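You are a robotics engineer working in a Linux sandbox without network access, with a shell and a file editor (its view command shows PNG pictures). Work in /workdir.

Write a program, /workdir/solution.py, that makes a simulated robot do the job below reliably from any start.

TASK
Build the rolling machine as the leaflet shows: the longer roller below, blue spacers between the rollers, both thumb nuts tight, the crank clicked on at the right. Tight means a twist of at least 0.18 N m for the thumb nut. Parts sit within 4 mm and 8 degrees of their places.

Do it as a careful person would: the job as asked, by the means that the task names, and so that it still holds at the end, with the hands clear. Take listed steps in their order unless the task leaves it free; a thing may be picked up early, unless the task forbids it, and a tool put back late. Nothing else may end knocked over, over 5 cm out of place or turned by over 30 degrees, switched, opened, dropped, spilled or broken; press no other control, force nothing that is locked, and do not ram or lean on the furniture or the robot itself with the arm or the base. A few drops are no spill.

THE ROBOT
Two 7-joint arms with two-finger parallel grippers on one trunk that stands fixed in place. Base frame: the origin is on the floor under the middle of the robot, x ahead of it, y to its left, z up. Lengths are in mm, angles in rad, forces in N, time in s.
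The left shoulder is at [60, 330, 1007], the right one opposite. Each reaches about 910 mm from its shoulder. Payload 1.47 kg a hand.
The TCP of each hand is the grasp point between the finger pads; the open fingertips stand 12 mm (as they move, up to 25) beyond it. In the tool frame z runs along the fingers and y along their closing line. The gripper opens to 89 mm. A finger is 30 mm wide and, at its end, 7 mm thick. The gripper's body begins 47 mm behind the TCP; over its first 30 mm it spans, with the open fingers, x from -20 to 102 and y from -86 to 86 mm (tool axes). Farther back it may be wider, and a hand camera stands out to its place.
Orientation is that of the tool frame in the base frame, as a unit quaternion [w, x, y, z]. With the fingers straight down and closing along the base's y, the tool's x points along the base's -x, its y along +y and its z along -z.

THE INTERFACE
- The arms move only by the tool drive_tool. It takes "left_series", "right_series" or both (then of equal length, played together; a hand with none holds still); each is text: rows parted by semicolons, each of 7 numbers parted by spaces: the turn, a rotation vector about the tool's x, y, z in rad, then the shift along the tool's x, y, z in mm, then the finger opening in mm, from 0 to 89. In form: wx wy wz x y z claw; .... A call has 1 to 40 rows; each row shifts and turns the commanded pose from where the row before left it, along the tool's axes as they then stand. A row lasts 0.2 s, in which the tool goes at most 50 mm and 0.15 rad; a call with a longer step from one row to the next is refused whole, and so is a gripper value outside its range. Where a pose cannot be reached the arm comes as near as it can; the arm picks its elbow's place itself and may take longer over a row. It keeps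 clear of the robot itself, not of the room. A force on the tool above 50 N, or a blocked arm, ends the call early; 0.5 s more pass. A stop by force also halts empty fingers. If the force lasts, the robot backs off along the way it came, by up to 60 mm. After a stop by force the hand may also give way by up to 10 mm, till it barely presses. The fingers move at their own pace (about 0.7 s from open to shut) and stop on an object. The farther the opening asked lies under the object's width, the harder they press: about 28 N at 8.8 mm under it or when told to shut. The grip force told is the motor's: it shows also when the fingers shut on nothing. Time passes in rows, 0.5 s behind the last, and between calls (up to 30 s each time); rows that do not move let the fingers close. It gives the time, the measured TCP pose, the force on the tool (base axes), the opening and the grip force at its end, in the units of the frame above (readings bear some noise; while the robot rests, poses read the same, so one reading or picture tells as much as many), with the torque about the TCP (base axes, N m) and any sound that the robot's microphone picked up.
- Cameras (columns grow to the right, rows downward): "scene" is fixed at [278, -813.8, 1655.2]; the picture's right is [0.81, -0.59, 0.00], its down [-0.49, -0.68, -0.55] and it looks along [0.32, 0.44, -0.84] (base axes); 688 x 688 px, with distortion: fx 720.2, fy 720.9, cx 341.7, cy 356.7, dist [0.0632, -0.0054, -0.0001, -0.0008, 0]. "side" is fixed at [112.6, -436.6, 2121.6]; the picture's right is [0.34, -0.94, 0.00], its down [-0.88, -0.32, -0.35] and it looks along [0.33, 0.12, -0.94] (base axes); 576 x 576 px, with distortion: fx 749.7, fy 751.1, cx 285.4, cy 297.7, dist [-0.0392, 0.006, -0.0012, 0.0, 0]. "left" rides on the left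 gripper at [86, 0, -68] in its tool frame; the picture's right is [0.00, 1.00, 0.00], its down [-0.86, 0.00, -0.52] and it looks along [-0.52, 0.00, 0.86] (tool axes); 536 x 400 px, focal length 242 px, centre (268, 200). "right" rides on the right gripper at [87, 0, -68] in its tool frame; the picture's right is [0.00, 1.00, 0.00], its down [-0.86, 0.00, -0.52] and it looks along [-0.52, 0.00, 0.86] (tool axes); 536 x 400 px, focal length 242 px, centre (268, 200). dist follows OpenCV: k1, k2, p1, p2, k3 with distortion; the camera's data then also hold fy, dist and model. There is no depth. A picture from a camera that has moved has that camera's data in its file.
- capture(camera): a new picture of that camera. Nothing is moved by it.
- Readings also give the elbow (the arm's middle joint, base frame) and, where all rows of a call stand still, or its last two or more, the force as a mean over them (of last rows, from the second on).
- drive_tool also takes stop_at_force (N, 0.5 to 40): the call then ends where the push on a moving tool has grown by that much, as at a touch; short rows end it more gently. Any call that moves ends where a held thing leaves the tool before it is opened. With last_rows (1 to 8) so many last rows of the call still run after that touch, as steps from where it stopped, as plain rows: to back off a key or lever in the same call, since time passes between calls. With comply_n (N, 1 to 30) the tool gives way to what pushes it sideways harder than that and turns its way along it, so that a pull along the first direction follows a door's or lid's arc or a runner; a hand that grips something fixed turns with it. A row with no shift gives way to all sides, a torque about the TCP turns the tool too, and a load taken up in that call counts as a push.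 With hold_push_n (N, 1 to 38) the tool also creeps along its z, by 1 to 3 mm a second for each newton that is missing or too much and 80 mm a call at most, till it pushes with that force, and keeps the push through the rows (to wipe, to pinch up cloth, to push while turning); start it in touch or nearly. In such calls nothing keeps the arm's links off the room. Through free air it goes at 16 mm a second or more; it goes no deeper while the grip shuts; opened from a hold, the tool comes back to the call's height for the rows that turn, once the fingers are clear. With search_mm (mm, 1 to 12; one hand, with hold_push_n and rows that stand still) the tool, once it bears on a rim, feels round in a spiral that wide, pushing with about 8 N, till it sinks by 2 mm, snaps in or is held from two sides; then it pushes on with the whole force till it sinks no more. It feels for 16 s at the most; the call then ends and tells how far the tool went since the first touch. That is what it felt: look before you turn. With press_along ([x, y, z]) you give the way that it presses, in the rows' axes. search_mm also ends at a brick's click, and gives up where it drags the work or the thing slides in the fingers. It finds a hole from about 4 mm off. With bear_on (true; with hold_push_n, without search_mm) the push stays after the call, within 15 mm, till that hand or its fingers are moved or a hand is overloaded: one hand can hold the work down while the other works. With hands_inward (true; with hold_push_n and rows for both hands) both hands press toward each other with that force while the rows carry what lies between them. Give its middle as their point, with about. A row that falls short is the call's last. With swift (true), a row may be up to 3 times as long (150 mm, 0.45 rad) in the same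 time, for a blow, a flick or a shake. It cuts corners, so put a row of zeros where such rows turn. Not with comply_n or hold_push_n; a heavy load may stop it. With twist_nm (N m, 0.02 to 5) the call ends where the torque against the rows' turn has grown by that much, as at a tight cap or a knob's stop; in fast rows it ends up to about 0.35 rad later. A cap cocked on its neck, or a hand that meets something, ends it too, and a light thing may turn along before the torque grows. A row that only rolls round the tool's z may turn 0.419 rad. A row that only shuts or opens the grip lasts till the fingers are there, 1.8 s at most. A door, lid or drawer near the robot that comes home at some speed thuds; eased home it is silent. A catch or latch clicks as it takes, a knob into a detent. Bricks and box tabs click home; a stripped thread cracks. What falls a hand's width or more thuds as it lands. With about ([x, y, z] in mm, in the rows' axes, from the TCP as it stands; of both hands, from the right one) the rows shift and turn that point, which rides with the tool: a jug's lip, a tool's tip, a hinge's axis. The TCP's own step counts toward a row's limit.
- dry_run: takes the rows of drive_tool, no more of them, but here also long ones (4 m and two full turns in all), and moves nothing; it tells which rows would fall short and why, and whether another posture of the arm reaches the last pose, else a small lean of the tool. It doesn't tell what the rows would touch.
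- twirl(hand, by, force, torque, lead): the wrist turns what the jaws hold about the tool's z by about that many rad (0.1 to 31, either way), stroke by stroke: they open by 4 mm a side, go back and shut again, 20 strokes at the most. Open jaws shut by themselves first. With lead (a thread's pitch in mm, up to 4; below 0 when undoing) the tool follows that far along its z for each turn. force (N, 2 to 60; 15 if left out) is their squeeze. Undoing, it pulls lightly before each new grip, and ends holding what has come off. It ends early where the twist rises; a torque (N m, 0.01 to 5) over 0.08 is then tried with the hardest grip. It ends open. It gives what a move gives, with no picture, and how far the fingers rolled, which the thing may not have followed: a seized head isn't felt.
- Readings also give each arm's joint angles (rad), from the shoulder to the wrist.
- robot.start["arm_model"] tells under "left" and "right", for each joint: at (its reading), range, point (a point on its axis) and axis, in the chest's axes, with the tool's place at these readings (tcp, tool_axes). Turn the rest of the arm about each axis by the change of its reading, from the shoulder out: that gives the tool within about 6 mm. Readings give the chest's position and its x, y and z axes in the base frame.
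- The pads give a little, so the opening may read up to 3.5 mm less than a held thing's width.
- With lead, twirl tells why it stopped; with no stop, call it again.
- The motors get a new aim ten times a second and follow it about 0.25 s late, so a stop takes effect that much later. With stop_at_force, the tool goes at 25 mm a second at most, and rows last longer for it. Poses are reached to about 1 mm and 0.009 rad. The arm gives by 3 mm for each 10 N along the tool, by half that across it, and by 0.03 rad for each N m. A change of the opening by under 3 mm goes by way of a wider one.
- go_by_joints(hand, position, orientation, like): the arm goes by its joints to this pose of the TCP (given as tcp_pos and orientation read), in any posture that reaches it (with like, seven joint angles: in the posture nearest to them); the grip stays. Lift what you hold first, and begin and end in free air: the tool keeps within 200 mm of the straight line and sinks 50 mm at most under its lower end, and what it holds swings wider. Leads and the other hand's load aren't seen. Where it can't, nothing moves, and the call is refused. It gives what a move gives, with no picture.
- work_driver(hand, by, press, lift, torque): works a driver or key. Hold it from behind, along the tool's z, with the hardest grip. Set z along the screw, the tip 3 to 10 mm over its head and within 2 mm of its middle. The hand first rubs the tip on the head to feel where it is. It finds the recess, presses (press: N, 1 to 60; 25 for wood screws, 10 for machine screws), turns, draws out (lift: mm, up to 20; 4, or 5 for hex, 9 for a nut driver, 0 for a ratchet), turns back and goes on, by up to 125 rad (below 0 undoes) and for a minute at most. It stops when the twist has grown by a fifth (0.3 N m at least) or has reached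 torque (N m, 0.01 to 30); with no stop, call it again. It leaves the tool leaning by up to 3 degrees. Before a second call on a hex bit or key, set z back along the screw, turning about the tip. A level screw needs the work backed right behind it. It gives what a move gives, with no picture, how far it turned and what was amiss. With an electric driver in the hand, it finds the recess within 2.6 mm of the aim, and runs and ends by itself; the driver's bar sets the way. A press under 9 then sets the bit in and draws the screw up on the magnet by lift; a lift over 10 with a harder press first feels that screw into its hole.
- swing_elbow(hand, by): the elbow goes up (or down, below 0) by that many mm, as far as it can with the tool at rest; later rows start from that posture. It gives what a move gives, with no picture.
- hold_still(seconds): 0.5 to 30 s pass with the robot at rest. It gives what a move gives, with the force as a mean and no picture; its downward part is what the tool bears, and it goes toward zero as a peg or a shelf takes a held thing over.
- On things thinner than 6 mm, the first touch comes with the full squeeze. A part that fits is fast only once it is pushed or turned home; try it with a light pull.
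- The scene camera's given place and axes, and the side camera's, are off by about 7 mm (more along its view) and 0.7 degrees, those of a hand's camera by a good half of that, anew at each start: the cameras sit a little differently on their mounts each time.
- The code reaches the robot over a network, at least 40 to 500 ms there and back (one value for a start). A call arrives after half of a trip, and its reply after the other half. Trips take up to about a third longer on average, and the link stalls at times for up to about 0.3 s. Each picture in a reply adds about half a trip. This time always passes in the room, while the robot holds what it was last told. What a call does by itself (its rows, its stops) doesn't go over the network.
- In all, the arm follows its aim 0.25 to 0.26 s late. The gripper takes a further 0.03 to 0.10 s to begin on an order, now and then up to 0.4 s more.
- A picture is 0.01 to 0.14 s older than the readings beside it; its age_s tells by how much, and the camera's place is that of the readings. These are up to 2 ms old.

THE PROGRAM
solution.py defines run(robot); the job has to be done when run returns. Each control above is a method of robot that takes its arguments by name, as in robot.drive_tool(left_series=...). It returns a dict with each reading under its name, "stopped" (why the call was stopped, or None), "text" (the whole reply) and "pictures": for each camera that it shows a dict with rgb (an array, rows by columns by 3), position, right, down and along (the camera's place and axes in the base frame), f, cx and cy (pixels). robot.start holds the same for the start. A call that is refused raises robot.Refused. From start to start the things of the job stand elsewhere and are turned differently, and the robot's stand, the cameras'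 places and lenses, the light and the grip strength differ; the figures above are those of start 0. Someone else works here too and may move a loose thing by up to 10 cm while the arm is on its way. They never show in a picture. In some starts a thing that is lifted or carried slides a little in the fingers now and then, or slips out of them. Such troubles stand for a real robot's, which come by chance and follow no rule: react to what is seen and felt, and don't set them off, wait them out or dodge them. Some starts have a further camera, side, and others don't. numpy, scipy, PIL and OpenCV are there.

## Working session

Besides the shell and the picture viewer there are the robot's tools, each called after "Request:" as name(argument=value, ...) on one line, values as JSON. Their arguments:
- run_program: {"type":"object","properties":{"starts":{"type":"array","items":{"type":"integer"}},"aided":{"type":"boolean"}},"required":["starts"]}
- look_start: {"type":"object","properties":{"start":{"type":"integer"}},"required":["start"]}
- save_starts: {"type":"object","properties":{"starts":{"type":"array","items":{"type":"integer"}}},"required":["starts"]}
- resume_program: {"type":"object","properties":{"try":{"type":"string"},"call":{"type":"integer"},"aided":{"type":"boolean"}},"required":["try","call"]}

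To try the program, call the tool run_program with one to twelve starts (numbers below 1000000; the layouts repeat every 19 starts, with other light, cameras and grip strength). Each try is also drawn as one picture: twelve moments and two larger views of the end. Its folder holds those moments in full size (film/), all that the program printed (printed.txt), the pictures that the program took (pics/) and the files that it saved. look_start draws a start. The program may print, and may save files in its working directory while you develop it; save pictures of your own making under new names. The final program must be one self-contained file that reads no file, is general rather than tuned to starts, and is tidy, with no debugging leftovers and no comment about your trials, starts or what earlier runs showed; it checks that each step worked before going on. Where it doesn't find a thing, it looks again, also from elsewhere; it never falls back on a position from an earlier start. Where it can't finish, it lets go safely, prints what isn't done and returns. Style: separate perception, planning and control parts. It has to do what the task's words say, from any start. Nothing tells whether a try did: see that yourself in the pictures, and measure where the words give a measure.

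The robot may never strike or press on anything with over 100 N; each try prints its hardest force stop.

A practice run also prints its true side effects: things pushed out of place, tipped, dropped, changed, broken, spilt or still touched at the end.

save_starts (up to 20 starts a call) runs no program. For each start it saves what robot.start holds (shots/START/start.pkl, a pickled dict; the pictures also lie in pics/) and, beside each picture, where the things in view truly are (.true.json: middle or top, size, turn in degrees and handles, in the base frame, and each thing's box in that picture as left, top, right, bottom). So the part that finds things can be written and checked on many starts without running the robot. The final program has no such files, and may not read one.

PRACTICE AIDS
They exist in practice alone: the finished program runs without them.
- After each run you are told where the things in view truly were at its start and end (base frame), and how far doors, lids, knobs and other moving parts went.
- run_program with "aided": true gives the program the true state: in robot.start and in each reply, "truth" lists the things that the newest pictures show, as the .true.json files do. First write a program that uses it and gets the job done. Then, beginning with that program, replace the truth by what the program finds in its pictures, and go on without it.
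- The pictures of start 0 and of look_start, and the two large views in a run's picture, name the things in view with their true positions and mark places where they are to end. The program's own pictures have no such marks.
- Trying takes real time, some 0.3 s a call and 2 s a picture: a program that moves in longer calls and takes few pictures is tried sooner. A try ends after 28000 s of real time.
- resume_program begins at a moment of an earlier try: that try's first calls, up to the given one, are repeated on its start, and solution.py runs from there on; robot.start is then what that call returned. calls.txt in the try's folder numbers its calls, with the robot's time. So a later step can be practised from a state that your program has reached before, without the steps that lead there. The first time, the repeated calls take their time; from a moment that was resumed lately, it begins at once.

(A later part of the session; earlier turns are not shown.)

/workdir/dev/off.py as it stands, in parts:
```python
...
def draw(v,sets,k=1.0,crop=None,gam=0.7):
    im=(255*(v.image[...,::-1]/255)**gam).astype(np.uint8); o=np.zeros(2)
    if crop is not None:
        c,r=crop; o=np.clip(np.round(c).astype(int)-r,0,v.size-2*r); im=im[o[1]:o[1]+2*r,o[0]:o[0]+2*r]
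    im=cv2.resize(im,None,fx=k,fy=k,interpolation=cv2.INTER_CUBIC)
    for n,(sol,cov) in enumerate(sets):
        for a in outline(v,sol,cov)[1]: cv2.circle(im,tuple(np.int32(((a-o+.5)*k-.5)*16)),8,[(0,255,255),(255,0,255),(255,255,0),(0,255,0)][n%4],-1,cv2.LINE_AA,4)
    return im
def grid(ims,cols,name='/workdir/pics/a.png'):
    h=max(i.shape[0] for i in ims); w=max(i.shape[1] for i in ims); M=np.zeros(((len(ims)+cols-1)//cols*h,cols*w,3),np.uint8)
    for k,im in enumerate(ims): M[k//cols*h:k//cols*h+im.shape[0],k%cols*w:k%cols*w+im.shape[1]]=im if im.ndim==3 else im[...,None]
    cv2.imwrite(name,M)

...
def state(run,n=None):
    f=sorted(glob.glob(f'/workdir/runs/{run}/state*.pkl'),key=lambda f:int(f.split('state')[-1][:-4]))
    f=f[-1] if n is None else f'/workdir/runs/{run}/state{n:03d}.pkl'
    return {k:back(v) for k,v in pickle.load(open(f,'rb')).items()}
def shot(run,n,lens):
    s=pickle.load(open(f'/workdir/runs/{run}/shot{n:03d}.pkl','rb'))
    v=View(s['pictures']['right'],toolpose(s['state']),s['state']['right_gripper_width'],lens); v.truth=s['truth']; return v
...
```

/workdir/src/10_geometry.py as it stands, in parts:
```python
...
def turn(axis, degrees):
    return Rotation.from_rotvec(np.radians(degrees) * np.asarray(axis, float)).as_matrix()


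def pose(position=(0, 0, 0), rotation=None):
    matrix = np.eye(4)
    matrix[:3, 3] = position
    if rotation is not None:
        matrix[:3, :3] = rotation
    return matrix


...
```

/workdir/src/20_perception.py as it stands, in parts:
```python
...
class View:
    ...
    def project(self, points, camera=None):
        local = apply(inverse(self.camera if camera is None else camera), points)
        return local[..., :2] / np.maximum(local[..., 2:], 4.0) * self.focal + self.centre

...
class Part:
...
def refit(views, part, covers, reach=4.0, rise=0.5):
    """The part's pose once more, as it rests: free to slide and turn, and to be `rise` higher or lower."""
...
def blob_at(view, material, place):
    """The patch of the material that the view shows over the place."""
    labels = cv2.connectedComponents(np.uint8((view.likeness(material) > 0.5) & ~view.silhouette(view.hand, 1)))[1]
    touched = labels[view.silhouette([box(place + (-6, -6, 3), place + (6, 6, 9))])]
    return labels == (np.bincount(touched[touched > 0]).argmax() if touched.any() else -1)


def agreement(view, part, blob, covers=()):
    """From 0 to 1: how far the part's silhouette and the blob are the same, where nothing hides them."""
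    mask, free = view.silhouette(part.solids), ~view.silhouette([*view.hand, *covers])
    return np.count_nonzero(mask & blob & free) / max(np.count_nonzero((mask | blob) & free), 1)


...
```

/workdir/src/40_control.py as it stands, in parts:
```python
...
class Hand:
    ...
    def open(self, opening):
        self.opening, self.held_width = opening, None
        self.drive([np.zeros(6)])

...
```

```bash
cd /workdir; sed -n 125,325p src/20_perception.py
```

```text
        stations = np.arange(spacing / 2, run[-1], spacing)
        side = np.searchsorted(run, stations) - 1
        after = (side + 1) % len(corners)
        share = (stations - run[side]) / lengths[side]
        share = share / depths[after] / (share / depths[after] + (1 - share) / depths[side])
        points = corners[side] + (corners[after] - corners[side]) * share[:, None]
        pixels, normals = view.project(points, camera), normals[side]
        keep = np.all((pixels > 4) & (pixels < view.size - 5), axis=1)
        for other, (_, starts, _, faces) in enumerate(hulls):
            if other != number:
                margin = -0.3 if other < len(solids) else 2.0
                limits = (starts * faces).sum(axis=1)
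                keep &= (pixels @ faces.T - limits).max(axis=1) > margin
                keep &= ((pixels + 2.5 * normals) @ faces.T - limits).max(axis=1) > 0.5
        found.append((points[keep], pixels[keep], normals[keep]))
    return [np.concatenate(column) for column in zip(*found)] if found else [np.zeros((0, n)) for n in (3, 2, 2)]


def find_edges(view, pixels, normals, reach, material):
    """Where the material ends along each normal (px from the given pixel), and how clearly (0 to 1)."""
    steps = np.arange(-reach - 3, reach + 3.01, 0.5)
    grid = (pixels[:, None] + normals[:, None] * steps[None, :, None]).astype(np.float32)
    colours = cv2.remap(view.image, grid[..., 0], grid[..., 1], cv2.INTER_LINEAR, borderMode=cv2.BORDER_REPLICATE)
    windows = np.lib.stride_tricks.sliding_window_view(colours, 13, axis=1)
    inner, outer = windows[..., 1:4].mean(axis=-1), windows[..., 9:12].mean(axis=-1)
    clarity = view.likeness_of(inner, material) - view.likeness_of(outer, material)
    dimmer = ramp((outer[..., 1] + 5) / (inner[..., 1] + 5), 1.1, 1.4) * view.likeness_of(outer, "table")
    clarity = np.maximum(clarity, dimmer)
    contrast = np.linalg.norm(windows[..., 4:6].mean(axis=-1) - windows[..., 7:9].mean(axis=-1), axis=-1)
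    merit = clarity * np.sqrt(contrast / (inner + outer + 10).mean(axis=-1)) / (1 + 0.5 * (steps[6:-6] / reach) ** 2)
    rows, best = np.arange(len(pixels)), merit.argmax(axis=1)
    inner, outer, window = inner[rows, best], outer[rows, best], windows[rows, best]
    change = inner - outer
    share = np.einsum("nck,nc->nk", window - outer[..., None], change) / ((change ** 2).sum(axis=1)[:, None] + 1e-6)
    return steps[best + 6] + np.clip((share[:, 2:11].sum(axis=1) - 4.5) * 0.5, -1.5, 1.5), clarity[rows, best]


def robust_solve(residuals, start, prior, spread, softness, rounds=3):
    """Gauss-Newton with Cauchy weights; the unknowns are held to `prior` within `spread`."""
    free = np.flatnonzero(spread)
    x = start.copy()
    for _ in range(rounds):
        values = residuals(x)
        slopes = np.array([(residuals(x + 1e-3 * spread * np.eye(len(x))[k]) - values) * 1e3 for k in free]).T
        weights = 1 / (1 + (values / softness) ** 2)
        normal = slopes.T @ (slopes * weights[:, None]) + np.eye(len(free))
        pull = slopes.T @ (weights * values) + (x - prior)[free] / spread[free]
        x[free] -= spread[free] * np.linalg.solve(normal, pull)
    return x


@dataclass
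class Fit:
    pose: np.ndarray
    support: float      # the share of the visible outline that was found in the pictures
    points: int         # how many outline points were visible


def fit_outline(views, shape, material, guess, spread, reach, covers=(), calibrate=False, bleed=0.0):
    """Moves the shape from `guess` till its outline lies on the edges in the views.

    `spread` tells how far it may be off along (mm) and about (degrees) its own axes, `reach` how far (mm)
    edges are sought, `bleed` by how much (px) blur may make it look larger or smaller all round.
    With `calibrate` the camera's place on its mount is fitted as well.
    """
    lens = views[0].lens
    spread = np.r_[spread[:3], np.radians(spread[3:]), [5, 5, 8, 0.01, 0.01, 0.01] if calibrate else np.zeros(6), bleed]
    x, prior = np.r_[np.zeros(6), lens.mount, 0], np.zeros(13)
    support, visible = 0.0, 0
    for stage in (reach, reach, reach / 2, reach / 4, 0, 0):
        current = nudged(guess, x)
        seen, visible = [], 0
        for view in views:
            points, pixels, normals = outline(view, placed(shape, current), [*view.hand, *covers])
            visible += len(points)
            if len(points):
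                pixel_reach = np.ceil(max(2.0, stage * view.scale_at(current[:3, 3])))
                offsets, clarity = find_edges(view, pixels, normals, pixel_reach, material)
                good = clarity > 0.3
                edges = pixels + normals * offsets[:, None]
                seen.append((view, apply(inverse(current), points[good]), edges[good], normals[good], pixel_reach))
        if sum(len(entry[1]) for entry in seen) < 8:
            return Fit(guess, 0.0, visible)

        def residuals(values):
            moved = nudged(guess, values)
            return np.concatenate([((view.project(apply(moved, local), nudged(view.given, values[6:])) - edges)
                                    * normals).sum(axis=1) for view, local, edges, normals, _ in seen]) + values[12]

        x = robust_solve(residuals, x, prior, spread, max(entry[4] for entry in seen) / 4)
        lens.mount = x[6:12].copy()
        support = np.count_nonzero(np.abs(residuals(x)) < 1.0) / visible
    return Fit(nudged(guess, x), support, visible)


def likeness_within(views, solids, material, covers=()):
    """The mean likeness of what the views show where the solids would be; None if they show too little."""
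    values = [view.likeness(material)[view.silhouette(solids) & ~view.silhouette([*view.hand, *covers], 2)]
              for view in views if view.shows(np.concatenate(solids).mean(axis=0))]
    values = np.concatenate(values) if values else []
    return float(np.mean(values)) if len(values) >= 12 else None


class TopMap:
    """A rectangle of the table on which the views are laid out, as seen from above."""
    CELL = 2.0

    def __init__(self, low, high):
        self.origin = np.array(low[:2], float)
        self.cells = tuple(int(n) for n in (np.array(high[:2]) - self.origin) / self.CELL)

    def points(self, z):
        flat = self.origin + np.moveaxis(np.indices(self.cells), 0, -1) * self.CELL
        return np.dstack([flat, np.full(self.cells, z)])

    def cell(self, points):
        cells = np.clip(np.int32((np.asarray(points)[..., :2] - self.origin) / self.CELL), 0, np.array(self.cells) - 1)
        return cells[..., 0], cells[..., 1]

    def layers(self, views, material, z, covers=()):
        """Each view's likeness to the material at height z, NaN where it doesn't show the cell."""
        points = self.points(z)
        layers = []
        for view in views:
            values = np.where(view.silhouette([*view.hand, *covers], 4), np.nan, view.likeness(material))
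            pixels = view.project(points).astype(np.float32)
            layers.append(cv2.remap(values, pixels[..., 0], pixels[..., 1], cv2.INTER_LINEAR, borderValue=np.nan))
        return np.array(layers)

    def agreed(self, views, material, z, covers=()):
        """High where the views that show a cell agree on the material."""
        layers = self.layers(views, material, z, covers)
        mean = np.nansum(layers, axis=0) / np.maximum(np.isfinite(layers).sum(axis=0), 1)
        return np.float32(mean + np.nan_to_num(np.fmin.reduce(layers))) / 2

    def footprint(self, shape, yaw, radius):
        mask = np.zeros((2 * radius + 1,) * 2, np.uint8)
        for solid in placed(shape, pose(rotation=turn(Z, yaw))):
            hull = cv2.convexHull((solid[:, 1::-1] / self.CELL + radius).astype(np.float32))
            hull -= 0.2 * np.sign(hull - hull.mean(axis=0))
            cv2.fillConvexPoly(mask, np.int32(np.round(hull * 8)), 1, shift=3)
        return mask

    def matches(self, values, shape, yaws, count, allowed=True):
        """The best of the allowed places for the shape's footprint, as (score, x, y, yaw)."""
        radius = int(max(np.linalg.norm(solid[:, :2], axis=1).max() for solid in shape) / self.CELL) + 5
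        best, best_yaw = np.full(values.shape, -1.0), np.zeros(values.shape)
        for yaw in yaws:
            inside = self.footprint(shape, yaw, radius)
            ring = cv2.dilate(inside, np.ones((7, 7), np.uint8)) - inside
            score = cv2.filter2D(values, -1, np.float32(inside / inside.sum() - ring / ring.sum()),
                                 borderType=cv2.BORDER_CONSTANT)
            best_yaw[score > best] = yaw
            best = np.maximum(best, np.where(allowed, score, -1.0))
        found = []
        for _ in range(count):
            cell = np.unravel_index(best.argmax(), best.shape)
            found.append((best[cell], *(self.origin + self.CELL * np.array(cell)), best_yaw[cell]))
            taken = np.zeros(np.add(best.shape, 2 * radius), np.uint8)
            window = tuple(slice(k, k + 2 * radius + 1) for k in cell)
            taken[window] = self.footprint(shape, best_yaw[cell], radius)
            best[cv2.dilate(taken, np.ones((7, 7), np.uint8))[radius:-radius, radius:-radius] > 0] = -1.0
        return found


WORKSPACE = TopMap((200, -820), (950, 140))


def find_frame(views):
    """The frame's rough pose, found by its base plate."""
    fits = []
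    for _, x, y, yaw in WORKSPACE.matches(WORKSPACE.agreed(views, "red", TABLE_GUESS + 7), FRAME[:1], range(-28, 29, 4), 2):
        fits.append(fit_outline(views, FRAME, "red", pose((x, y, TABLE_GUESS), turn(Z, yaw)), (20, 20, 10, 0, 0, 5), 15))
    return max(fits, key=lambda fit: fit.support)


def find_leaflet(views, frame):
    """The leaflet's stand as a wedge, found by the edge at which the table ends behind the frame."""
    area = TopMap(frame[:3, 3] + (60, -330, 0), frame[:3, 3] + (400, 330, 0))
    layers = area.layers(views, "table", frame[2, 3], placed(FRAME, frame))
    hidden = np.uint8(np.nan_to_num(np.fmax.reduce(layers)) < 0.3)
    hidden = cv2.morphologyEx(hidden, cv2.MORPH_OPEN, np.ones((15, 15), np.uint8))
    columns = np.arange(area.cells[1])
    depth = np.cumprod(hidden[::-1], axis=0).sum(axis=0)
    edge = area.origin + area.CELL * np.c_[area.cells[0] - depth, columns]
    behind = np.abs(edge[:, 1] - frame[1, 3]) < 50
    slope, offset = np.polyfit(edge[behind, 1], edge[behind, 0], 1)
    on_line = edge[np.abs(edge[:, 0] - offset - slope * edge[:, 1]) < 12, 1]
    low, high = on_line.min() - 10, on_line.max() + 10
    corners = [(offset + slope * y + back, y, frame[2, 3] + up) for y in (low, high) for back, up in ((0, 0), (155, 275), (300, 0))]
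    return np.array(corners)


@dataclass(eq=False)
class Part:
    kind: str
    pose: np.ndarray
    support: float = 1.0

    @property
    def solids(self):
```

```bash
cd /workdir; cat src/40_control.py
```

```text
# =============================================================================
# Control
# =============================================================================
class Mishap(Exception):
    """A step didn't go as planned; the job may try it again."""


class Impasse(Exception):
    """The job can't go on."""


class Hand:
    """Moves of one arm.

    Rows count from the commanded pose, which isn't told, and the joints stick and slip around it.
    So `aim` estimates it from the rows sent and the poses read, with `doubt` as its variance.
    """
    STICKING = 0.4

    def __init__(self, robot, name):
        self.robot, self.name = robot, name
        self.opening = OPEN
        self.held_width = None
        self.sounds = ""
        self.take(robot.start)

    def reading(self, key):
        return self.reply[f"{self.name}_{key}"]

    @property
    def pose(self):
        w, x, y, z = self.reading("orientation")
        return pose(self.reading("tcp_pos"), Rotation.from_quat([x, y, z, w]).as_matrix())

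    @property
    def width(self):
        return self.reading("gripper_width")

    @property
    def angles(self):
        return np.array(self.reading("joint angles"))

    def take(self, reply):
        """Takes the reply of a call after which the commanded pose is known from the reading alone."""
        self.reply = reply
        self.aim, self.doubt = self.pose, self.STICKING ** 2

    def call(self, control, **arguments):
        """Works one of the robot's controls and checks that nothing was lost; returns why it stopped, if it did."""
        try:
            self.reply = control(**arguments)
        except self.robot.Refused as refusal:
            self.take(self.reply)
            raise Mishap("the arm refused a move") from refusal
        self.sounds += str(self.reply.get("heard") or "")
        stopped = self.reply["stopped"] or ""
        if self.held_width and (self.width < 0.5 * self.held_width or "left the tool" in stopped):
            self.held_width = None
            self.take(self.reply)
            raise Mishap("it slipped out of the fingers")
        return stopped

    def drive(self, rows, **options):
        """Plays rows of turn and shift; False if they were cut short."""
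        for first in range(0, len(rows), 40):
            series = "; ".join(" ".join(f"{value:.5f}" for value in (*row, self.opening)) for row in rows[first:first + 40])
            if self.call(self.robot.drive_tool, **{f"{self.name}_series": series}, **options):
                self.take(self.reply)
                return False
        return True

    def move(self, *goals, step=45.0, **options):
        """Goes through the poses on straight lines, `step` mm to a row at most; False if it was cut short."""
        rows = []
        for goal in goals:
            spin, shift = rotation_vector(inverse(self.aim) @ goal), goal[:3, 3] - self.aim[:3, 3]
            count = int(max(np.linalg.norm(shift) / step, np.linalg.norm(spin) / 0.145)) + 1
            for number in range(count):
                axes = self.aim[:3, :3] @ Rotation.from_rotvec(spin * number / count).as_matrix()
                rows.append(np.r_[spin, axes.T @ shift] / count)
            self.aim = goal
            self.doubt += (0.008 * np.linalg.norm(shift)) ** 2 + (3 * np.linalg.norm(spin)) ** 2 + 0.01
        if not self.drive(rows, **options):
            return False
        miss = inverse(self.aim) @ self.pose
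        gain = 1.0 if np.linalg.norm(miss[:3, 3]) > 3 else self.doubt / (self.doubt + self.STICKING ** 2)
        self.aim = nudged(self.aim, gain * np.r_[miss[:3, 3], rotation_vector(miss)])
        self.doubt = gain * self.STICKING ** 2
        return True

    def go(self, *goals, force=8.0):
        """Goes slowly through poses near things, and expects no touch."""
        if not self.move(*goals, step=10, stop_at_force=force):
            raise Mishap("the hand met something")

    def settle(self, goal, rounds=4):
        """Goes to a near pose as exactly as the arm can."""
        for _ in range(rounds):
            self.go(goal)
            distance, angle = difference(self.pose, goal)
            if distance < 0.5 and angle < 0.3 and self.doubt < 0.08:
                break
        if difference(self.pose, goal)[0] > 3:
            raise Mishap("the arm doesn't get there")

    def feel(self, by, force, step=2.0):
        """Goes by the given shift or till a touch; returns how far it went."""
        start = self.aim[:3, 3]
        self.move(shifted(self.aim, by), step=step, stop_at_force=force)
        return (self.pose[:3, 3] - start) @ by / np.linalg.norm(by)

    def search(self, direction, force, radius):
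        """Presses along the direction and feels round for the hole; returns how far it went."""
        start = self.pose
        self.drive([np.zeros(6)] * 3, hold_push_n=force, search_mm=radius, press_along=(direction @ start[:3, :3]).tolist())
        self.take(self.reply)
        return (self.pose[:3, 3] - start[:3, 3]) @ direction

    def open(self, opening):
        self.opening, self.held_width = opening, None
        self.drive([np.zeros(6)])

    def grip(self, width, slack=2.5):
        """Shuts the fingers; True if they stop on something of about that width."""
        self.open(0.0)
        if abs(self.width - width) < slack:
            self.held_width = self.width
        return self.held_width is not None

    def twirl(self, by, **options):
        """Turns what is between the fingers; returns why that stopped, if it did."""
        self.held_width = None
        stopped = self.call(self.robot.twirl, hand=self.name, by=by, **options)
        self.take(self.reply)
        self.opening = self.width
        return stopped

    def swing(self, goal, angles):
        """Goes by the joints, into the posture nearest to the angles."""
        x, y, z, w = Rotation.from_matrix(goal[:3, :3]).as_quat().tolist()
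        self.call(self.robot.go_by_joints, hand=self.name, position=goal[:3, 3].tolist(), orientation=[w, x, y, z],
                  like=angles.tolist())
        self.take(self.reply)

    def picture(self):
        return self.robot.capture(camera=self.name)["pictures"][self.name]
```

```bash
cd /workdir; cat src/50_job.py
```

```text
# =============================================================================
# The job
# =============================================================================
STEPS = (("drive roller", 0), ("spacer", LEFT), ("spacer", RIGHT), ("plain roller", 0),
         ("pressure block", LEFT), ("pressure block", RIGHT), ("bridge plate", 0),
         ("thumb nut", LEFT), ("thumb nut", RIGHT), ("feed plate", 0), ("crank", 0))
NUT_TORQUE, NUT_PITCH = 0.27, 1.5
ATTEMPTS = 8

# Viewpoints: the camera's place from the frame's foot, and the hand's side and tilt.
ROUND_THE_FRAME = (((0, 40, 280), 90, 10), ((60, 0, 270), 0, 0), ((-30, 0, 280), 0, 30), ((0, -20, 280), -90, 25),
                   ((0, -170, 240), -90, -15), ((-130, -70, 240), -150, -15))
OVER_THE_TABLE = (((-60, -340, 310), -90, 25), ((10, -230, 300), 0, 30), ((-90, -230, 300), 0, 5), ((-90, 0, 300), 0, 5),
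                  ((-70, 215, 290), 0, 5), ((10, 215, 290), 0, 25), ((80, 0, 320), 0, 20))


def name_of(kind, end):
    return {LEFT: "left ", RIGHT: "right ", 0: ""}[end] + kind


class Builder:
    def __init__(self, robot):
        self.robot = robot
        self.hand = Hand(robot, "right")
        self.kinematics = Kinematics(robot.start, "right")
        self.lens = Lens()
        self.scene = None
        self.plan = None        # the plan last followed
        self.held = None        # the part in the hand, posed in tool axes
        self.home = None        # the tool's pose with that part in its seat
        self.handled = False    # whether the fingers have shut on a part in this step
        self.way_out = []       # tool poses that lead away from the things, the next one last
        self.done = []

    # ---- getting about and looking
    def travel(self, goal, via=()):
        hand = self.hand
        body = hand_points(round(hand.width if self.held else hand.opening))
        if self.held:
            body = np.r_[body, self.held.points]
        sides = self.kinematics.side(hand.pose, hand.angles[6]), self.kinematics.side(goal)
        path = route(self.scene, hand.pose, goal, sides, body, via, low=self.held and self.held.kind not in LONG_PARTS)
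        if difference(hand.pose, path[0])[0] > 3:
            hand.go(path[0])
        if not hand.move(*path[1:]):
            raise Mishap("the arm was stopped on its way")
        distance, angle = difference(hand.pose, path[-1])
        angles = self.kinematics.solve(path[-1], 0.03)
        if angles is not None and (distance > 8 or angle > 4 or np.abs(angles - hand.angles)[3:].max() > 1.6):
            high = pose((*(self.scene.frame[:2, 3] + (-100, -100)), self.scene.table + 330), hand.pose[:3, :3])
            hand.go(shifted(hand.pose, 40 * Z))
            hand.move(high)
            hand.swing(pose(high[:3, 3], goal[:3, :3]), angles)
            hand.move(*route(self.scene, hand.pose, goal, (sides[1], sides[1]), body))
        if difference(path[-1], goal)[0] > 3:
            hand.go(goal)

    def look(self):
        return View(self.hand.picture(), self.hand.pose, self.hand.width, self.lens)

    def look_from(self, viewpoints, aside=0):
        views = []
        for offset, side, tilt in viewpoints:
            self.hand.opening = OPEN
            self.travel(camera_pose(self.scene.frame[:3, 3] + offset + aside, side, tilt))
            views.append(self.look())
        return views

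    def look_at_post(self, end):
        """A view of the post's outside, between the open fingers."""
        self.hand.opening = OPEN
        self.travel(self.scene.frame @ pose((0, end * 135, 160), hand_axes(end * 90)))
        return self.look()

    def look_for_frame(self):
        """Views from high over the table, as many as it takes to find the frame in them."""
        first, *others = (camera_pose((x, y, 1120), 0, 30) for x, y in ((540, -440), (560, -120), (460, -280), (660, -280)))
        self.hand.swing(first, self.kinematics.solve(first))
        picture = self.hand.picture()
        self.lens.table_hue = learn_table_hue(picture["rgb"])
        views = [View(picture, self.hand.pose, self.hand.width, self.lens)]
        for viewpoint in others:
            self.hand.move(viewpoint)
            views.append(self.look())
            fit = find_frame(views)
            note("rough frame", fit.pose, fit.support)
            if fit.support > 0.15:
                self.scene = Scene(fit.pose)
                return views
        raise Impasse("the frame isn't found")

    def measure_frame(self):
        """Finds the frame's exact pose and the hand camera's offset together; returns the views taken for that."""
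        for aside in ((0, 0, 0), (-20, 15, 10)):
            views = self.look_from(ROUND_THE_FRAME, np.array(aside))
            for reach in (15, 3):
                fit = fit_outline(views, FRAME, "red", self.scene.frame, (20, 20, 10, 0, 0, 5), reach, calibrate=True)
                self.scene.frame = fit.pose
            note("frame", fit.pose, fit.support, self.lens.mount)
            if fit.support > 0.4:
                return views
        raise Impasse("the frame can't be measured")

    def set_up(self):
        """Parks the left hand, and finds the frame, the leaflet and all parts."""
        left = Hand(self.robot, "left")
        left.move(pose((330, 300, 1120), left.pose[:3, :3]))
        views = self.look_for_frame()
        close = self.measure_frame()
        views += self.look_from(OVER_THE_TABLE)
        self.scene.leaflet = [find_leaflet(views + close, self.scene.frame)]
        self.scene.update(views + close[:2], SHAPES)
        note("parts", [(p.kind, p.pose, p.support) for p in self.scene.loose])

    def survey(self, kind, attempt):
        """Looks again for the parts that are still to be built in, and from more places while one of the kind is missing."""
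        wanted = [step[0] for step in STEPS[len(self.done):]]
        aside = attempt % 4 * np.array([-8, (-1) ** attempt * 15, 5])
        views = []
        for viewpoints, shift in ((OVER_THE_TABLE, aside), (ROUND_THE_FRAME, aside), (OVER_THE_TABLE, aside + (50, -45, 0))):
            views += self.look_from(viewpoints, shift)
            self.scene.update(views, set(wanted), kind)
            note("survey", [(p.kind, p.pose, p.support) for p in self.scene.loose if p.kind == kind])
            if len(self.scene.loose_of(kind)) >= wanted.count(kind):
                break
        if not self.scene.loose_of(kind):
            raise Impasse(f"no {kind} is found")

    # ---- taking and laying down
    def choose(self, kind, end):
        """A plan for the best seen part of the kind that can be taken."""
        for part in self.scene.loose_of(kind):
            planner = Planner(self.kinematics, self.scene, part)
            plan = planner.fitting(end) or planner.moving()
            if plan:
                note("  plan", part.pose, part.pose @ plan.grip.tool, plan.grip.width, *((plan.target, plan.rest.pose) if plan.rest else ()))
                return plan
        raise Mishap("none is known that can be taken")

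    def approach(self, part, grip):
        """Comes down over the part with two looks at it; False if they don't show it as it was planned for."""
        hand, views, planned = self.hand, [], part.pose
        hand.opening = grip.opening
        self.travel(shifted(part.pose @ grip.tool, LOOK_HEIGHTS[0] * Z))
        self.way_out = [hand.aim]
        for height in LOOK_HEIGHTS:
            if views:
                hand.go(shifted(part.pose @ grip.tool, height * Z))
            views.append(self.look())
            seen = self.scene.look_closely(views, part)
            show(views[-1], (seen or part).solids)
            if seen is None:
                self.scene.loose.remove(part)
                return False
            part.pose = seen.pose
            distance, angle = difference(planned, seen.pose)
            if distance > 12 or angle > 20:
                return False
        return True

    def pick(self, part, grip):
        """Takes and lifts the part; False if it isn't found as it was planned for."""
        hand = self.hand
        try:
            if not self.approach(part, grip):
                self.back_out()
                return False
            tool = part.pose @ grip.tool
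            hand.settle(shifted(tool, 24 * Z), 2)
            hand.go(shifted(tool, Z), force=5)
            hand.settle(tool, 2)
            self.handled = True
            if not hand.grip(grip.width, grip.slack):
                raise Mishap("the fingers missed it")
        except Mishap:
            self.scene.failed.append(part.pose @ grip.tool)
            raise
        self.scene.loose.remove(part)
        self.held = Part(part.kind, inverse(hand.pose) @ part.pose)
        note("  gripped", hand.width, self.held.pose @ grip.tool)
        hand.go(shifted(hand.aim, 25 * Z), force=12)
        self.way_out = []
        return True

    def let_go(self):
        if self.hand.opening == 0:
            self.hand.open(max(self.plan.grip.release, self.hand.width + 6))
        self.held = None

    def back_out(self):
        while self.way_out:
            self.hand.go(self.way_out.pop(), force=15)

    def lay_down(self, place, rest):
        """Sets the held part down at the place by feel; it is then expected to lie as `rest`."""
        hold, over = self.held.pose, shifted(place, 25 * Z)
        self.travel(over @ inverse(hold))
        self.way_out = [shifted(self.hand.aim, 15 * Z)]
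        if self.held.kind in LONG_PARTS:
            hold = fit_held(self.look(), self.held)[0]
        self.hand.settle(over @ inverse(hold), 2)
        went = self.hand.feel(-33 * Z, 4)
        note("  laid", went)
        self.let_go()
        self.scene.loose.insert(0, rest)
        self.back_out()

    def fetch(self, kind, end):
        """Takes a part of the kind in a grip for fitting it, after laying it out for that if need be."""
        for _ in range(ATTEMPTS):
            plan = self.plan = self.choose(kind, end)
            if self.pick(plan.part, plan.grip):
                if plan.rest is None:
                    self.home = self.scene.frame @ plan.target @ plan.grip.tool
                    return
                self.lay_down(plan.target, plan.rest)
        raise Mishap("it doesn't lie so that it can be taken")

    # ---- fitting
    def line_up(self, target, via):
        """Holds the part right before its seat, by a look at both; returns the shift that is left to go."""
        scene, kind = self.scene, self.held.kind
        shifts = way_in(kind)
        if self.way_out:
            self.back_out()
        else:
            self.travel(scene.frame @ shifted(target, shifts[0]) @ inverse(self.held.pose), via)
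        view = self.look()
        hold, slid = fit_held(view, self.held)
        load = placed(SHAPES[kind], view.tool @ hold)
        fit = fit_outline([view], FRAME, "red", scene.frame, (1.5, 1.5, 0.5, 0, 0, 0.1), 3, load + scene.machine[len(FRAME):])
        note("  frame", fit.support, fit.points, inverse(scene.frame) @ fit.pose)
        show(view, load, placed(FRAME, fit.pose))
        if slid and kind not in LONG_PARTS:
            raise Mishap("it has slid in the fingers")
        tools = [fit.pose @ shifted(target, shift) @ inverse(hold) for shift in shifts]
        self.home, self.way_out = tools[-1], tools[:1]
        for tool in tools[1:-2]:
            self.hand.go(tool)
            self.way_out.append(tool)
        self.hand.settle(tools[-2])
        self.way_out.append(tools[-2])
        note("  above", inverse(tools[-2]) @ self.hand.pose)
        return tools[-1][:3, 3] - tools[-2][:3, 3]

    def push_in(self, way):
        """Pushes a roller or plate along the way, feeling round if it is stopped; True if it gets to the end."""
        length = np.linalg.norm(way)
        needed = length - (2 if "roller" in self.held.kind else 3)
        went = self.hand.feel(way * (length + 2) / length, 10)
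        note("  pushed", went, "of", length)
        if went < needed:
            went += self.hand.search(way / length, 10, 3)
            note("  searched", went, "of", length)
        return went > needed

    def drop_in(self, way):
        """Starts a spacer or block in its slot; True if it then slides on down when let go."""
        grip = self.plan.grip
        went = self.hand.feel(way, 6, 1)
        note("  pushed", went, "of", np.linalg.norm(way))
        if went < np.linalg.norm(way) - 1.5:
            return False
        self.hand.open(grip.release)
        return not self.hand.grip(grip.width)

    def screw_on(self, way):
        """Sets the nut on the stud and tightens it; False if the stud isn't found."""
        went = self.hand.feel(way * 0.6, 4, 1)
        note("  pushed", went)
        if went < 5.5:
            went += self.hand.search(-Z, 6, 3)
            note("  searched", went)
        if went < 5.5:
            return False
        self.tighten()
        return True

    def tighten(self):
        """Turns the nut till the torque is there, with the nut down on the bridge."""
        hand, self.held = self.hand, None
        for _ in range(5):
            stopped = hand.twirl(31, lead=NUT_PITCH, torque=NUT_TORQUE)
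            if stopped:
                break
        note("  tight at", hand.pose[2, 3] - self.home[2, 3])
        if "torque asked for" not in stopped or hand.pose[2, 3] > self.home[2, 3] + 5:
            raise Mishap("it doesn't get tight")

    def click_on(self, way):
        """Starts the crank on the stub and presses it home; False if it isn't fast then."""
        went = self.hand.feel(way, 8, 1)
        note("  pushed", went, "of", np.linalg.norm(way))
        if went < 8:
            went += self.hand.search(self.scene.frame[:3, 1], 10, 3)
            note("  searched", went)
        return went > 8 and self.press_home()

    def press_home(self):
        """Presses the crank till it clicks; True if it then stands a light pull."""
        hand, grip, inward = self.hand, self.plan.grip, self.scene.frame[:3, 1]
        for beyond in (14, 22):
            left = (self.home - hand.pose)[:3, 3] @ inward
            hand.feel((left + beyond) * inward, 34, 1)
            note("  pressed to", (self.home - hand.pose)[:3, 3] @ inward, hand.sounds)
            hand.feel(-3 * inward, 30)
            if "snap" in hand.sounds:
                break
        hand.open(grip.release)
        hand.grip(grip.width)
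        hand.feel(-10 * inward, 4, 1)
        note("  pulled to", (self.home - hand.pose)[:3, 3] @ inward)
        return (self.home - hand.pose)[:3, 3] @ inward < 5

    def fit(self, kind, end):
        """Fetches a part and puts it in; where it meets an edge, it is offered a little to either side."""
        self.fetch(kind, end)
        fasten = {"spacer": self.drop_in, "pressure block": self.drop_in, "thumb nut": self.screw_on,
                  "crank": self.click_on}.get(kind, self.push_in)
        via = apply(self.scene.frame, [(-115, -POST_Y - 30, 0), (-115, POST_Y - 30, 0)]) if end == LEFT else ()
        for offset in (0, 0, 1.5, -1.5, 3, -3):
            self.hand.sounds = ""
            if fasten(self.line_up(shifted(self.plan.target, offset * X), via)):
                return
        raise Mishap("it doesn't go in")

    def fasten_again(self, kind):
        """Takes hold of a nut or the crank that sits in its place after a mishap, and makes it fast."""
        hand, grip = self.hand, self.plan.grip
        if kind == "thumb nut":
            hand.opening = 0
            self.travel(shifted(self.home, 40 * Z))
            self.way_out = [hand.aim]
            hand.feel(-32 * Z, 3, 1)
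            top = hand.pose
            hand.go(shifted(top, 6 * Z))
            hand.open(grip.opening)
            hand.go(shifted(top, -GRIP_DEPTHS[kind] * Z))
            self.tighten()
        elif kind == "crank":
            outward = -self.scene.frame[:3, 1]
            hand.opening = grip.opening
            self.travel(shifted(self.home, 35 * outward))
            self.way_out = [hand.aim]
            hand.go(shifted(self.home, 4 * outward))
            if not (hand.grip(grip.width) and self.press_home()):
                raise Mishap("it doesn't click on")

    # ---- checking and starting over
    def sits(self, kind, end):
        """Whether looks from the side show the part in its seat, or a nut on its way there."""
        places = [self.scene.frame @ shifted(seat(kind, end), lift * Z) for lift in ((0, 5, 10) if kind == "thumb nut" else (0,))]
        for post in (LEFT, RIGHT) if kind == "feed plate" else (end or RIGHT,):
            view = self.look_at_post(post)
            value = max(presence(view, kind, place, self.scene.machine) for place in places)
            note("  presence", kind, post, value)
            show(view, placed(SHAPES[kind], places[0]))
            if value < 0.6:
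                return False
        return True

    def get_clear(self):
        """Gets the hand away from the things, and lays what it still holds back where it lay."""
        if self.held is None or self.hand.held_width is None:
            self.let_go()
        self.back_out()
        if self.held:
            self.lay_down(self.plan.part.pose, self.plan.part)

    def install(self, kind, end):
        """Does one step of the leaflet and checks it; after a mishap it takes stock and tries again."""
        self.home, self.handled = None, False
        for attempt in range(ATTEMPTS):
            try:
                self.get_clear()
                if self.home is not None and self.sits(kind, end):
                    self.fasten_again(kind)
                else:
                    if attempt:
                        self.survey(kind, attempt)
                    self.fit(kind, end)
                self.let_go()
                self.back_out()
                if self.sits(kind, end):
                    return
                raise Mishap("it isn't seen in its place")
            except Mishap as mishap:
                print(f"The {name_of(kind, end)}: {mishap}.")
                note("MISHAP", kind, end, mishap)
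                if self.handled:
                    self.scene.tumbled.add(kind)
        raise Impasse(f"the {name_of(kind, end)} can't be fitted")

    def build(self):
        if self.scene is None:
            self.set_up()
        for kind, end in STEPS[len(self.done):]:
            mark(self)
            note("STEP", (kind, end))
            self.install(kind, end)
            self.scene.built.append(Part(kind, self.scene.frame @ seat(kind, end)))
            self.done.append((kind, end))

    def withdraw(self):
        if self.scene:
            self.get_clear()
            self.travel(pose(self.scene.frame[:3, 3] + (-120, -200, 260), hand_axes(0)))


def run(robot):
    builder = Builder(robot)
    for action in (builder.build, builder.withdraw):
        try:
            action()
        except (Mishap, Impasse) as trouble:
            print(f"Stopped: {trouble}.")
    missing = [name_of(*step) for step in STEPS if step not in builder.done]
    print(f"Not done: {', '.join(missing)}." if missing else "The machine is built.")
```

```bash
cd /workdir; grep -vE "^ +#|SHOW" runs/013_start16/log.txt | cut -c1-330 | head -50; ls runs/013_start16 | head -30
```

```text
rough frame <[ 512.2 -248.5  731.5] [0.  0.  1.7]> 0.65
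frame <[ 510.9 -249.7  740. ] [ 0.   0.  -0.1]> 0.84 [-0.66  1.08 -9.03 -0.    0.    0.01]
parts ((bridge plate <[522.2 -55.6 760. ] [  0.    0.  172.9]> 0.74) (feed plate <[616.6 -67.  760. ] [  0.   0. 173.]> 0.73) (drive roller <[373.9 -37.2 761.8] [ 0.   0.  -7.1]> 0.60) (plain roller <[443.  -46.3 761.1] [  0.    0.  173.2]> 0.45) (spacer <[ 377.9 -381.1  740.1] [ 0.   0.  63.7]> 0.89) (spacer <[ 449.8 -415.2  73
MARK 31
STEP (drive roller 0)
  plan <[373.9 -37.2 761.8] [ 0.   0.  -7.1]> <[373.3 -41.7 778.9] [-126.9 -112.   -16.7]> 28
  seen drive roller 0.82 0.93 <[ 0.3 -0.2 -0.1] [0.  0.  0.2]>
  seen drive roller 0.76 0.92 <[ 0.1 -0.2 -0. ] [ 0.  0. -0.]>
  gripped 28.30 <[ 0.   0.1 -0.3] [-0.2 -0.1 -0.1]>
  in hand 192 0.70 <[-0.5  0.6 -0.4] [ 0.1  1.4 -0. ]> 0.58 0.70 <[-0.5  0.6 -1.2] [0.1 1.4 0. ]> 0.74
  frame 0.93 174 <[-0.3 -0.3  0.1] [0. 0. 0.]>
  above <[ 0.4 -0.2 -0.6] [ 0.1 -0.2  0.1]>
  pushed 72.12 of 72.30
  presence drive roller -1 0.97
MARK 56
STEP (spacer 1)
  plan <[ 377.9 -381.1  740.1] [ 0.   0.  63.7]> <[ 377.9 -381.1  771. ] [152.9  95.    0. ]> 14
  seen spacer 1.00 0.91 <[ 0.  -0.2 -0.1] [0.  0.  0.2]>
  seen spacer 0.46 0.00 <[-0.  -0.  -0.1] [0.  0.  0.2]>
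  plan <[ 449.8 -415.2  739.9] [ 0.   0.  20.3]> <[ 449.8 -415.2  770.8] [177.2  31.7   0. ]> 14
  seen spacer 1.00 0.90 <[ 0.1  0.1 -0.1] [ 0.   0.  -1.7]>
  seen spacer 1.00 0.92 <[-0.2 -0.1 -0.2] [0.  0.  0.7]>
  gripped 14.20 <[ 0.2 -0.2 -0.2] [ 0.  -0.1 -0.1]>
  in hand 23 0.96 <[0.3 0.2 0.3] [-0.1 -0.1  0.2]> 0.47 0.91 <[-1.1  0.2  1.8] [-0.1 -0.9  0.2]> 0.37
  frame 0.94 377 <[-0.  -0.6 -0.3] [ 0.   0.  -0.1]>
  above <[ 0.5  0.9 -1. ] [ 0.  -0.3  0.2]>
  pushed 5.75 of 7.00
  presence spacer 1 0.91
MARK 87
STEP (spacer -1)
MISHAP spacer -1 none is known that can be taken
survey ((spacer <[ 418.  -432.1  739.8] [ 0.   0.  68.4]> 0.80))
MISHAP spacer -1 none is known that can be taken
survey ((spacer <[ 417.8 -431.9  739.6] [ 0.   0.  68.8]> 0.82))
MISHAP spacer -1 none is known that can be taken
survey ((spacer <[ 417.9 -432.4  739.9] [ 0.   0.  68.2]> 0.86))
MISHAP spacer -1 none is known that can be taken
survey ((spacer <[ 417.9 -432.1  739.9] [ 0.   0.  69.4]> 0.81))
MISHAP spacer -1 none is known that can be taken
survey ((spacer <[ 418.1 -432.1  739.9] [ 0.   0.  68.1]> 0.84))
MISHAP spacer -1 none is known that can be taken
survey ((spacer <[ 418.1 -431.8  739.8] [ 0.   0.  67.3]> 0.88))
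MISHAP spacer -1 none is known that can be taken
survey ((spacer <[ 417.7 -432.2  739.9] [ 0.   0.  67.8]> 0.86))
MISHAP spacer -1 none is known that can be taken
calls.txt
film
film.png
log.txt
pics
printed.txt
shot000.pkl
shot001.pkl
shot002.pkl
shot003.pkl
shot004.pkl
shot005.pkl
shot006.pkl
shot007.pkl
shot008.pkl
shot009.pkl
shot010.pkl
shot011.pkl
shot012.pkl
shot013.pkl
shot014.pkl
shot015.pkl
shot016.pkl
shot017.pkl
shot018.pkl
shot019.pkl
shot020.pkl
shot021.pkl
shot022.pkl
shot023.pkl
```

```bash
cd /workdir; grep -nE "SHOT|seen|plan|survey|MISHAP|gripped|laid|STEP" runs/013_start17/log.txt | sed -n '/STEP (crank/,$p' | cut -c1-250 | awk '/SHOT/{s=$NF;next}{print "[shot " s "] " $0}' | head -60
```

```text
[shot ] 510:STEP (crank 0)
[shot ] 511:  plan <[ 739.5 -487.3  740.2] [  0.    0.  -89.1]> <[ 739.5 -487.3  767.2] [ 128.3 -126.3    0. ]> 22 <[ 573.2 -540.1  740.4] [  0.    0.  -29.1]> <[ 573.2 -540.1  740.4] [  0.    0.  -29.1]>
[shot 67] 514:  seen crank 0.59 0.90 <[0.9 0.6 0.1] [ 0.   0.  -1.5]>
[shot 68] 518:  seen crank 0.58 0.88 <[-0.1 -0.2  0.4] [0. 0. 0.]>
[shot 68] 526:  gripped 21.60 <[-0.3  0.3  0.8] [-0.2 -0.1 -0.1]>
[shot 68] 530:MISHAP crank 0 it slipped out of the fingers
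[shot 75] 546:survey ((crank <[ 653.  -425.1  751.6] [-64.4  73.8 -69.1]> 0.64))
[shot 75] 547:  plan <[ 653.  -425.1  751.6] [-64.4  73.8 -69.1]> <[ 678.  -471.8  767.5] [179.9  -5.9  -0. ]> 16 <[ 595.8 -578.9  751.5] [-83.9 -41.1  46.9]> <[ 595.8 -578.9  751.5] [-83.9 -41.1  46.9]>
[shot 76] 550:  seen crank 0.37 0.83 <[ 0.9  0.1 -0.9] [-0.1 -0.8 -0. ]>
[shot 77] 554:  seen crank 0.35 0.77 <[-0.7 -0.1  0. ] [ 0.   0.2 -0. ]>
[shot 77] 562:  gripped 18.00 <[ 0.  -0.5 -0.1] [ 0.1  0.1 -0.1]>
[shot 77] 570:  laid 25.08
[shot 77] 573:  plan <[ 595.8 -578.9  751.5] [-83.9 -41.1  46.9]> <[ 588.5 -519.9  769.4] [141.  -42.8  73.4]> 16 <[ 570.4 -543.4  743. ] [-14.4   4.9 -29.6]> <[ 573.3 -540.9  740.4] [  0.   -0.  -29.8]>
[shot 78] 577:  seen crank 0.57 0.92 <[ 1.  -0.  -1.5] [ 0.1  1.  -0. ]>
[shot 79] 581:  seen crank 0.52 0.92 <[ 0.2  0.2 -0.3] [-0.  -0.3  0. ]>
[shot 79] 589:  gripped 18.10 <[ 0.3 -0.3  0.3] [0.3 0.1 0.1]>
[shot 79] 596:  laid 26.48
[shot 79] 599:  plan <[ 573.3 -540.9  740.4] [  0.   -0.  -29.8]> <[ 566.  -536.7  771.3] [151.4 -40.2  62.7]> 22
[shot 80] 603:  seen crank 0.58 0.91 <[ 1.1 -6.5 -0.2] [-0.  -0.   3.9]>
[shot 81] 607:  seen crank 0.57 0.93 <[46.1 -0.9  0.4] [  0.    0.  177.1]>
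[shot 81] 610:  plan <[ 612.2 -568.   740.7] [  0.    0.  151.2]> <[ 612.2 -568.   767.6] [174.3 -44.8   0. ]> 22 <[ 592.4 -571.   740.4] [ 0.   0.  91.2]> <[ 592.4 -571.   740.4] [ 0.   0.  91.2]>
[shot 82] 613:  seen crank 0.37 0.74 <[38.   0.9  0. ] [  -0.    -0.  -177.8]>
[shot 82] 616:  plan <[ 578.4 -550.5  740.7] [  0.    0.  -26.6]> <[ 570.9 -546.7  771.5] [153.3 -36.3  63.5]> 22
[shot 83] 619:  seen crank 0.71 0.92 <[38.5 -0.2  0.1] [  0.    0.  178.1]>
[shot 83] 622:  plan <[ 612.8 -567.9  740.8] [  0.    0.  151.5]> <[ 612.8 -567.9  767.8] [174.4 -44.4   0. ]> 22 <[ 592.5 -571.   740.4] [ 0.   0.  91.5]> <[ 592.5 -571.   740.4] [ 0.   0.  91.5]>
[shot 84] 625:  seen crank 0.32 0.71 <[37.2  1.3 -0. ] [  -0.    -0.  -178.4]>
[shot 84] 628:  plan <[ 579.5 -551.2  740.8] [  0.    0.  -26.9]> <[ 572.  -547.4  771.6] [153.1 -36.7  63.4]> 22
[shot 85] 631:  seen crank 0.70 0.92 <[37.1  0.2 -0.1] [  0.    0.  178.4]>
[shot 85] 634:  plan <[ 612.7 -567.8  740.7] [  0.    0.  151.5]> <[ 612.7 -567.8  767.7] [174.5 -44.3   0. ]> 22 <[ 592.5 -571.   740.4] [ 0.   0.  91.5]> <[ 592.5 -571.   740.4] [ 0.   0.  91.5]>
[shot 86] 637:  seen crank 0.34 0.72 <[37.6  1.1 -0. ] [  -0.    -0.  -178.4]>
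[shot 86] 640:MISHAP crank 0 it doesn't lie so that it can be taken
[shot 93] 655:survey ((crank <[ 571.7 -546.1  740.1] [  0.    0.  -27.9]> 0.65))
[shot 93] 656:  plan <[ 571.7 -546.1  740.1] [  0.    0.  -27.9]> <[ 564.2 -542.2  771. ] [152.5 -37.9  63.2]> 22
[shot 94] 663:  seen crank 0.55 0.93 <[ 0.8 -0.3 -0.3] [0.  0.  1.2]>
[shot 95] 667:  seen crank 0.60 0.93 <[45.6 -0.7  0.4] [  0.    0.  178.6]>
[shot 95] 670:  plan <[ 612.7 -567.9  740.2] [  0.    0.  151.9]> <[ 612.7 -567.9  767.2] [174.6 -43.7   0. ]> 22 <[ 592.7 -571.   740.4] [ 0.   0.  91.9]> <[ 592.7 -571.   740.4] [ 0.   0.  91.9]>
[shot 96] 677:  seen crank 0.36 0.74 <[39.   0.8  0.1] [  -0.    -0.  -178.4]>
[shot 96] 680:  plan <[ 577.9 -550.2  740.3] [  0.    0.  -26.6]> <[ 570.3 -546.4  771.1] [153.4 -36.2  63.5]> 22
[shot 97] 683:  seen crank 0.66 0.93 <[38.8 -0.4  0.2] [  0.    0.  178.3]>
[shot 97] 686:  plan <[ 612.4 -567.9  740.5] [  0.    0.  151.8]> <[ 612.4 -567.9  767.4] [174.6 -43.9   0. ]> 22 <[ 592.6 -571.   740.4] [ 0.   0.  91.8]> <[ 592.6 -571.   740.4] [ 0.   0.  91.8]>
[shot 98] 689:  seen crank 0.27 0.69 <[35.5  0.8 -0. ] [  -0.    -0.  -178.9]>
[shot 98] 692:  plan <[ 580.7 -551.8  740.4] [  0.    0.  -27.1]> <[ 573.2 -548.   771.3] [153.  -36.9  63.4]> 22
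[shot 99] 695:  seen crank 0.70 0.92 <[35.7  0.1 -0.2] [  0.   0. 179.]>
[shot 99] 698:  plan <[ 612.6 -568.   740.3] [  0.    0.  151.9]> <[ 612.6 -568.   767.2] [174.6 -43.7   0. ]> 22 <[ 592.7 -571.   740.4] [ 0.   0.  91.9]> <[ 592.7 -571.   740.4] [ 0.   0.  91.9]>
[shot 100] 701:  seen crank 0.27 0.68 <[36.1  1.   0. ] [  -0.    -0.  -178.6]>
[shot 100] 704:  plan <[ 580.3 -551.9  740.3] [  0.    0.  -26.7]> <[ 572.7 -548.1  771.1] [153.3 -36.4  63.5]> 22
[shot 101] 707:  seen crank 0.71 0.92 <[36.3  0.4 -0.1] [  0.    0.  178.9]>
[shot 101] 710:  plan <[ 612.9 -567.9  740.2] [  0.    0.  152.2]> <[ 612.9 -567.9  767.2] [174.7 -43.3   0. ]> 22 <[ 592.8 -571.   740.4] [ 0.   0.  92.2]> <[ 592.8 -571.   740.4] [ 0.   0.  92.2]>
[shot 102] 713:  seen crank 0.30 0.71 <[37.8  0.7  0.1] [  -0.    -0.  -178.9]>
[shot 102] 716:MISHAP crank 0 it doesn't lie so that it can be taken
[shot 109] 731:survey ((crank <[ 571.8 -546.3  740.2] [  0.    0.  -27.5]> 0.60))
[shot 109] 732:  plan <[ 571.8 -546.3  740.2] [  0.    0.  -27.5]> <[ 564.3 -542.4  771.1] [152.8 -37.3  63.3]> 22
[shot 110] 735:  seen crank 0.62 0.92 <[ 0.2 -0.6 -0.3] [0.  0.  1.6]>
[shot 111] 739:  seen crank 0.60 0.93 <[45.6 -1.   0.3] [  0.    0.  177.5]>
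[shot 111] 742:  plan <[ 612.3 -567.7  740.3] [  0.    0.  151.7]> <[ 612.3 -567.7  767.3] [174.5 -44.1   0. ]> 22 <[ 592.6 -571.   740.4] [ 0.   0.  91.7]> <[ 592.6 -571.   740.4] [ 0.   0.  91.7]>
[shot 112] 745:  seen crank 0.33 0.74 <[38.   1.1  0. ] [  -0.    -0.  -178.5]>
[shot 112] 748:  plan <[ 578.4 -550.7  740.3] [  0.    0.  -26.8]> <[ 570.8 -546.9  771.2] [153.2 -36.5  63.5]> 22
[shot 113] 751:  seen crank 0.70 0.92 <[38.5  0.1  0.1] [  0.    0.  178.6]>
[shot 113] 754:  plan <[ 612.8 -567.9  740.4] [  0.    0.  151.8]> <[ 612.8 -567.9  767.4] [174.6 -43.8   0. ]> 22 <[ 592.6 -571.   740.4] [ 0.   0.  91.8]> <[ 592.6 -571.   740.4] [ 0.   0.  91.8]>
[shot 114] 757:  seen crank 0.22 0.67 <[34.2  1.  -0. ] [  -0.    -0.  -178.6]>
```

```bash
cd /workdir; cat > dev/t40.py <<'E'
exec(open('/workdir/dev/off.py').read())
S=state('013_start17'); lens=S['lens']; sc=S['scene']
true=Part('crank',pose((571.7,-546.1,740.1),turn(Z,-27.9)))
wrong=Part('crank',pose((612.6,-567.9,740.3),turn(Z,151.9)))
ims=[]
for n in (80,81,82,83):
    v=shot('013_start17',n,lens)
    print([ (t['name'],t['centre'],t['yaw']) for t in (v.truth or []) if t['name']=='crank'])
    c=v.project(true.foot)
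    ims.append(draw(v,[(true.solids,v.hand),(wrong.solids,v.hand)],3,(c,80)))
    b=blob_at(v,'grey',true.foot)
    o=np.clip(np.round(c).astype(int)-80,0,v.size-160)
    ims.append(cv2.resize(np.uint8(b[o[1]:o[1]+160,o[0]:o[0]+160])*255,None,fx=3,fy=3,interpolation=cv2.INTER_NEAREST))
    print(n,agreement(v,true,b),agreement(v,wrong,b), refit([v],true,[]).support, refit([v],wrong,[]).support)
grid(ims,4)
E
python3 dev/t40.py
```

```text
[('crank', [589.0, -556.0, 761.0], -28.0)]
80 0.8849382716049383 0.8195266272189349 0.6222222222222222 0.5882352941176471
[('crank', [589.0, -556.0, 761.0], -28.0)]
81 0.8958460598656078 0.8245721271393643 0.5132743362831859 0.6915887850467289
[('crank', [589.0, -556.0, 761.0], -28.0)]
82 0.5233111322549953 0.42945496714340936 0.4936708860759494 0.2549019607843137
[('crank', [589.0, -556.0, 761.0], -28.0)]
83 0.9070107108081792 0.8431372549019608 0.6629213483146067 0.8181818181818182
```

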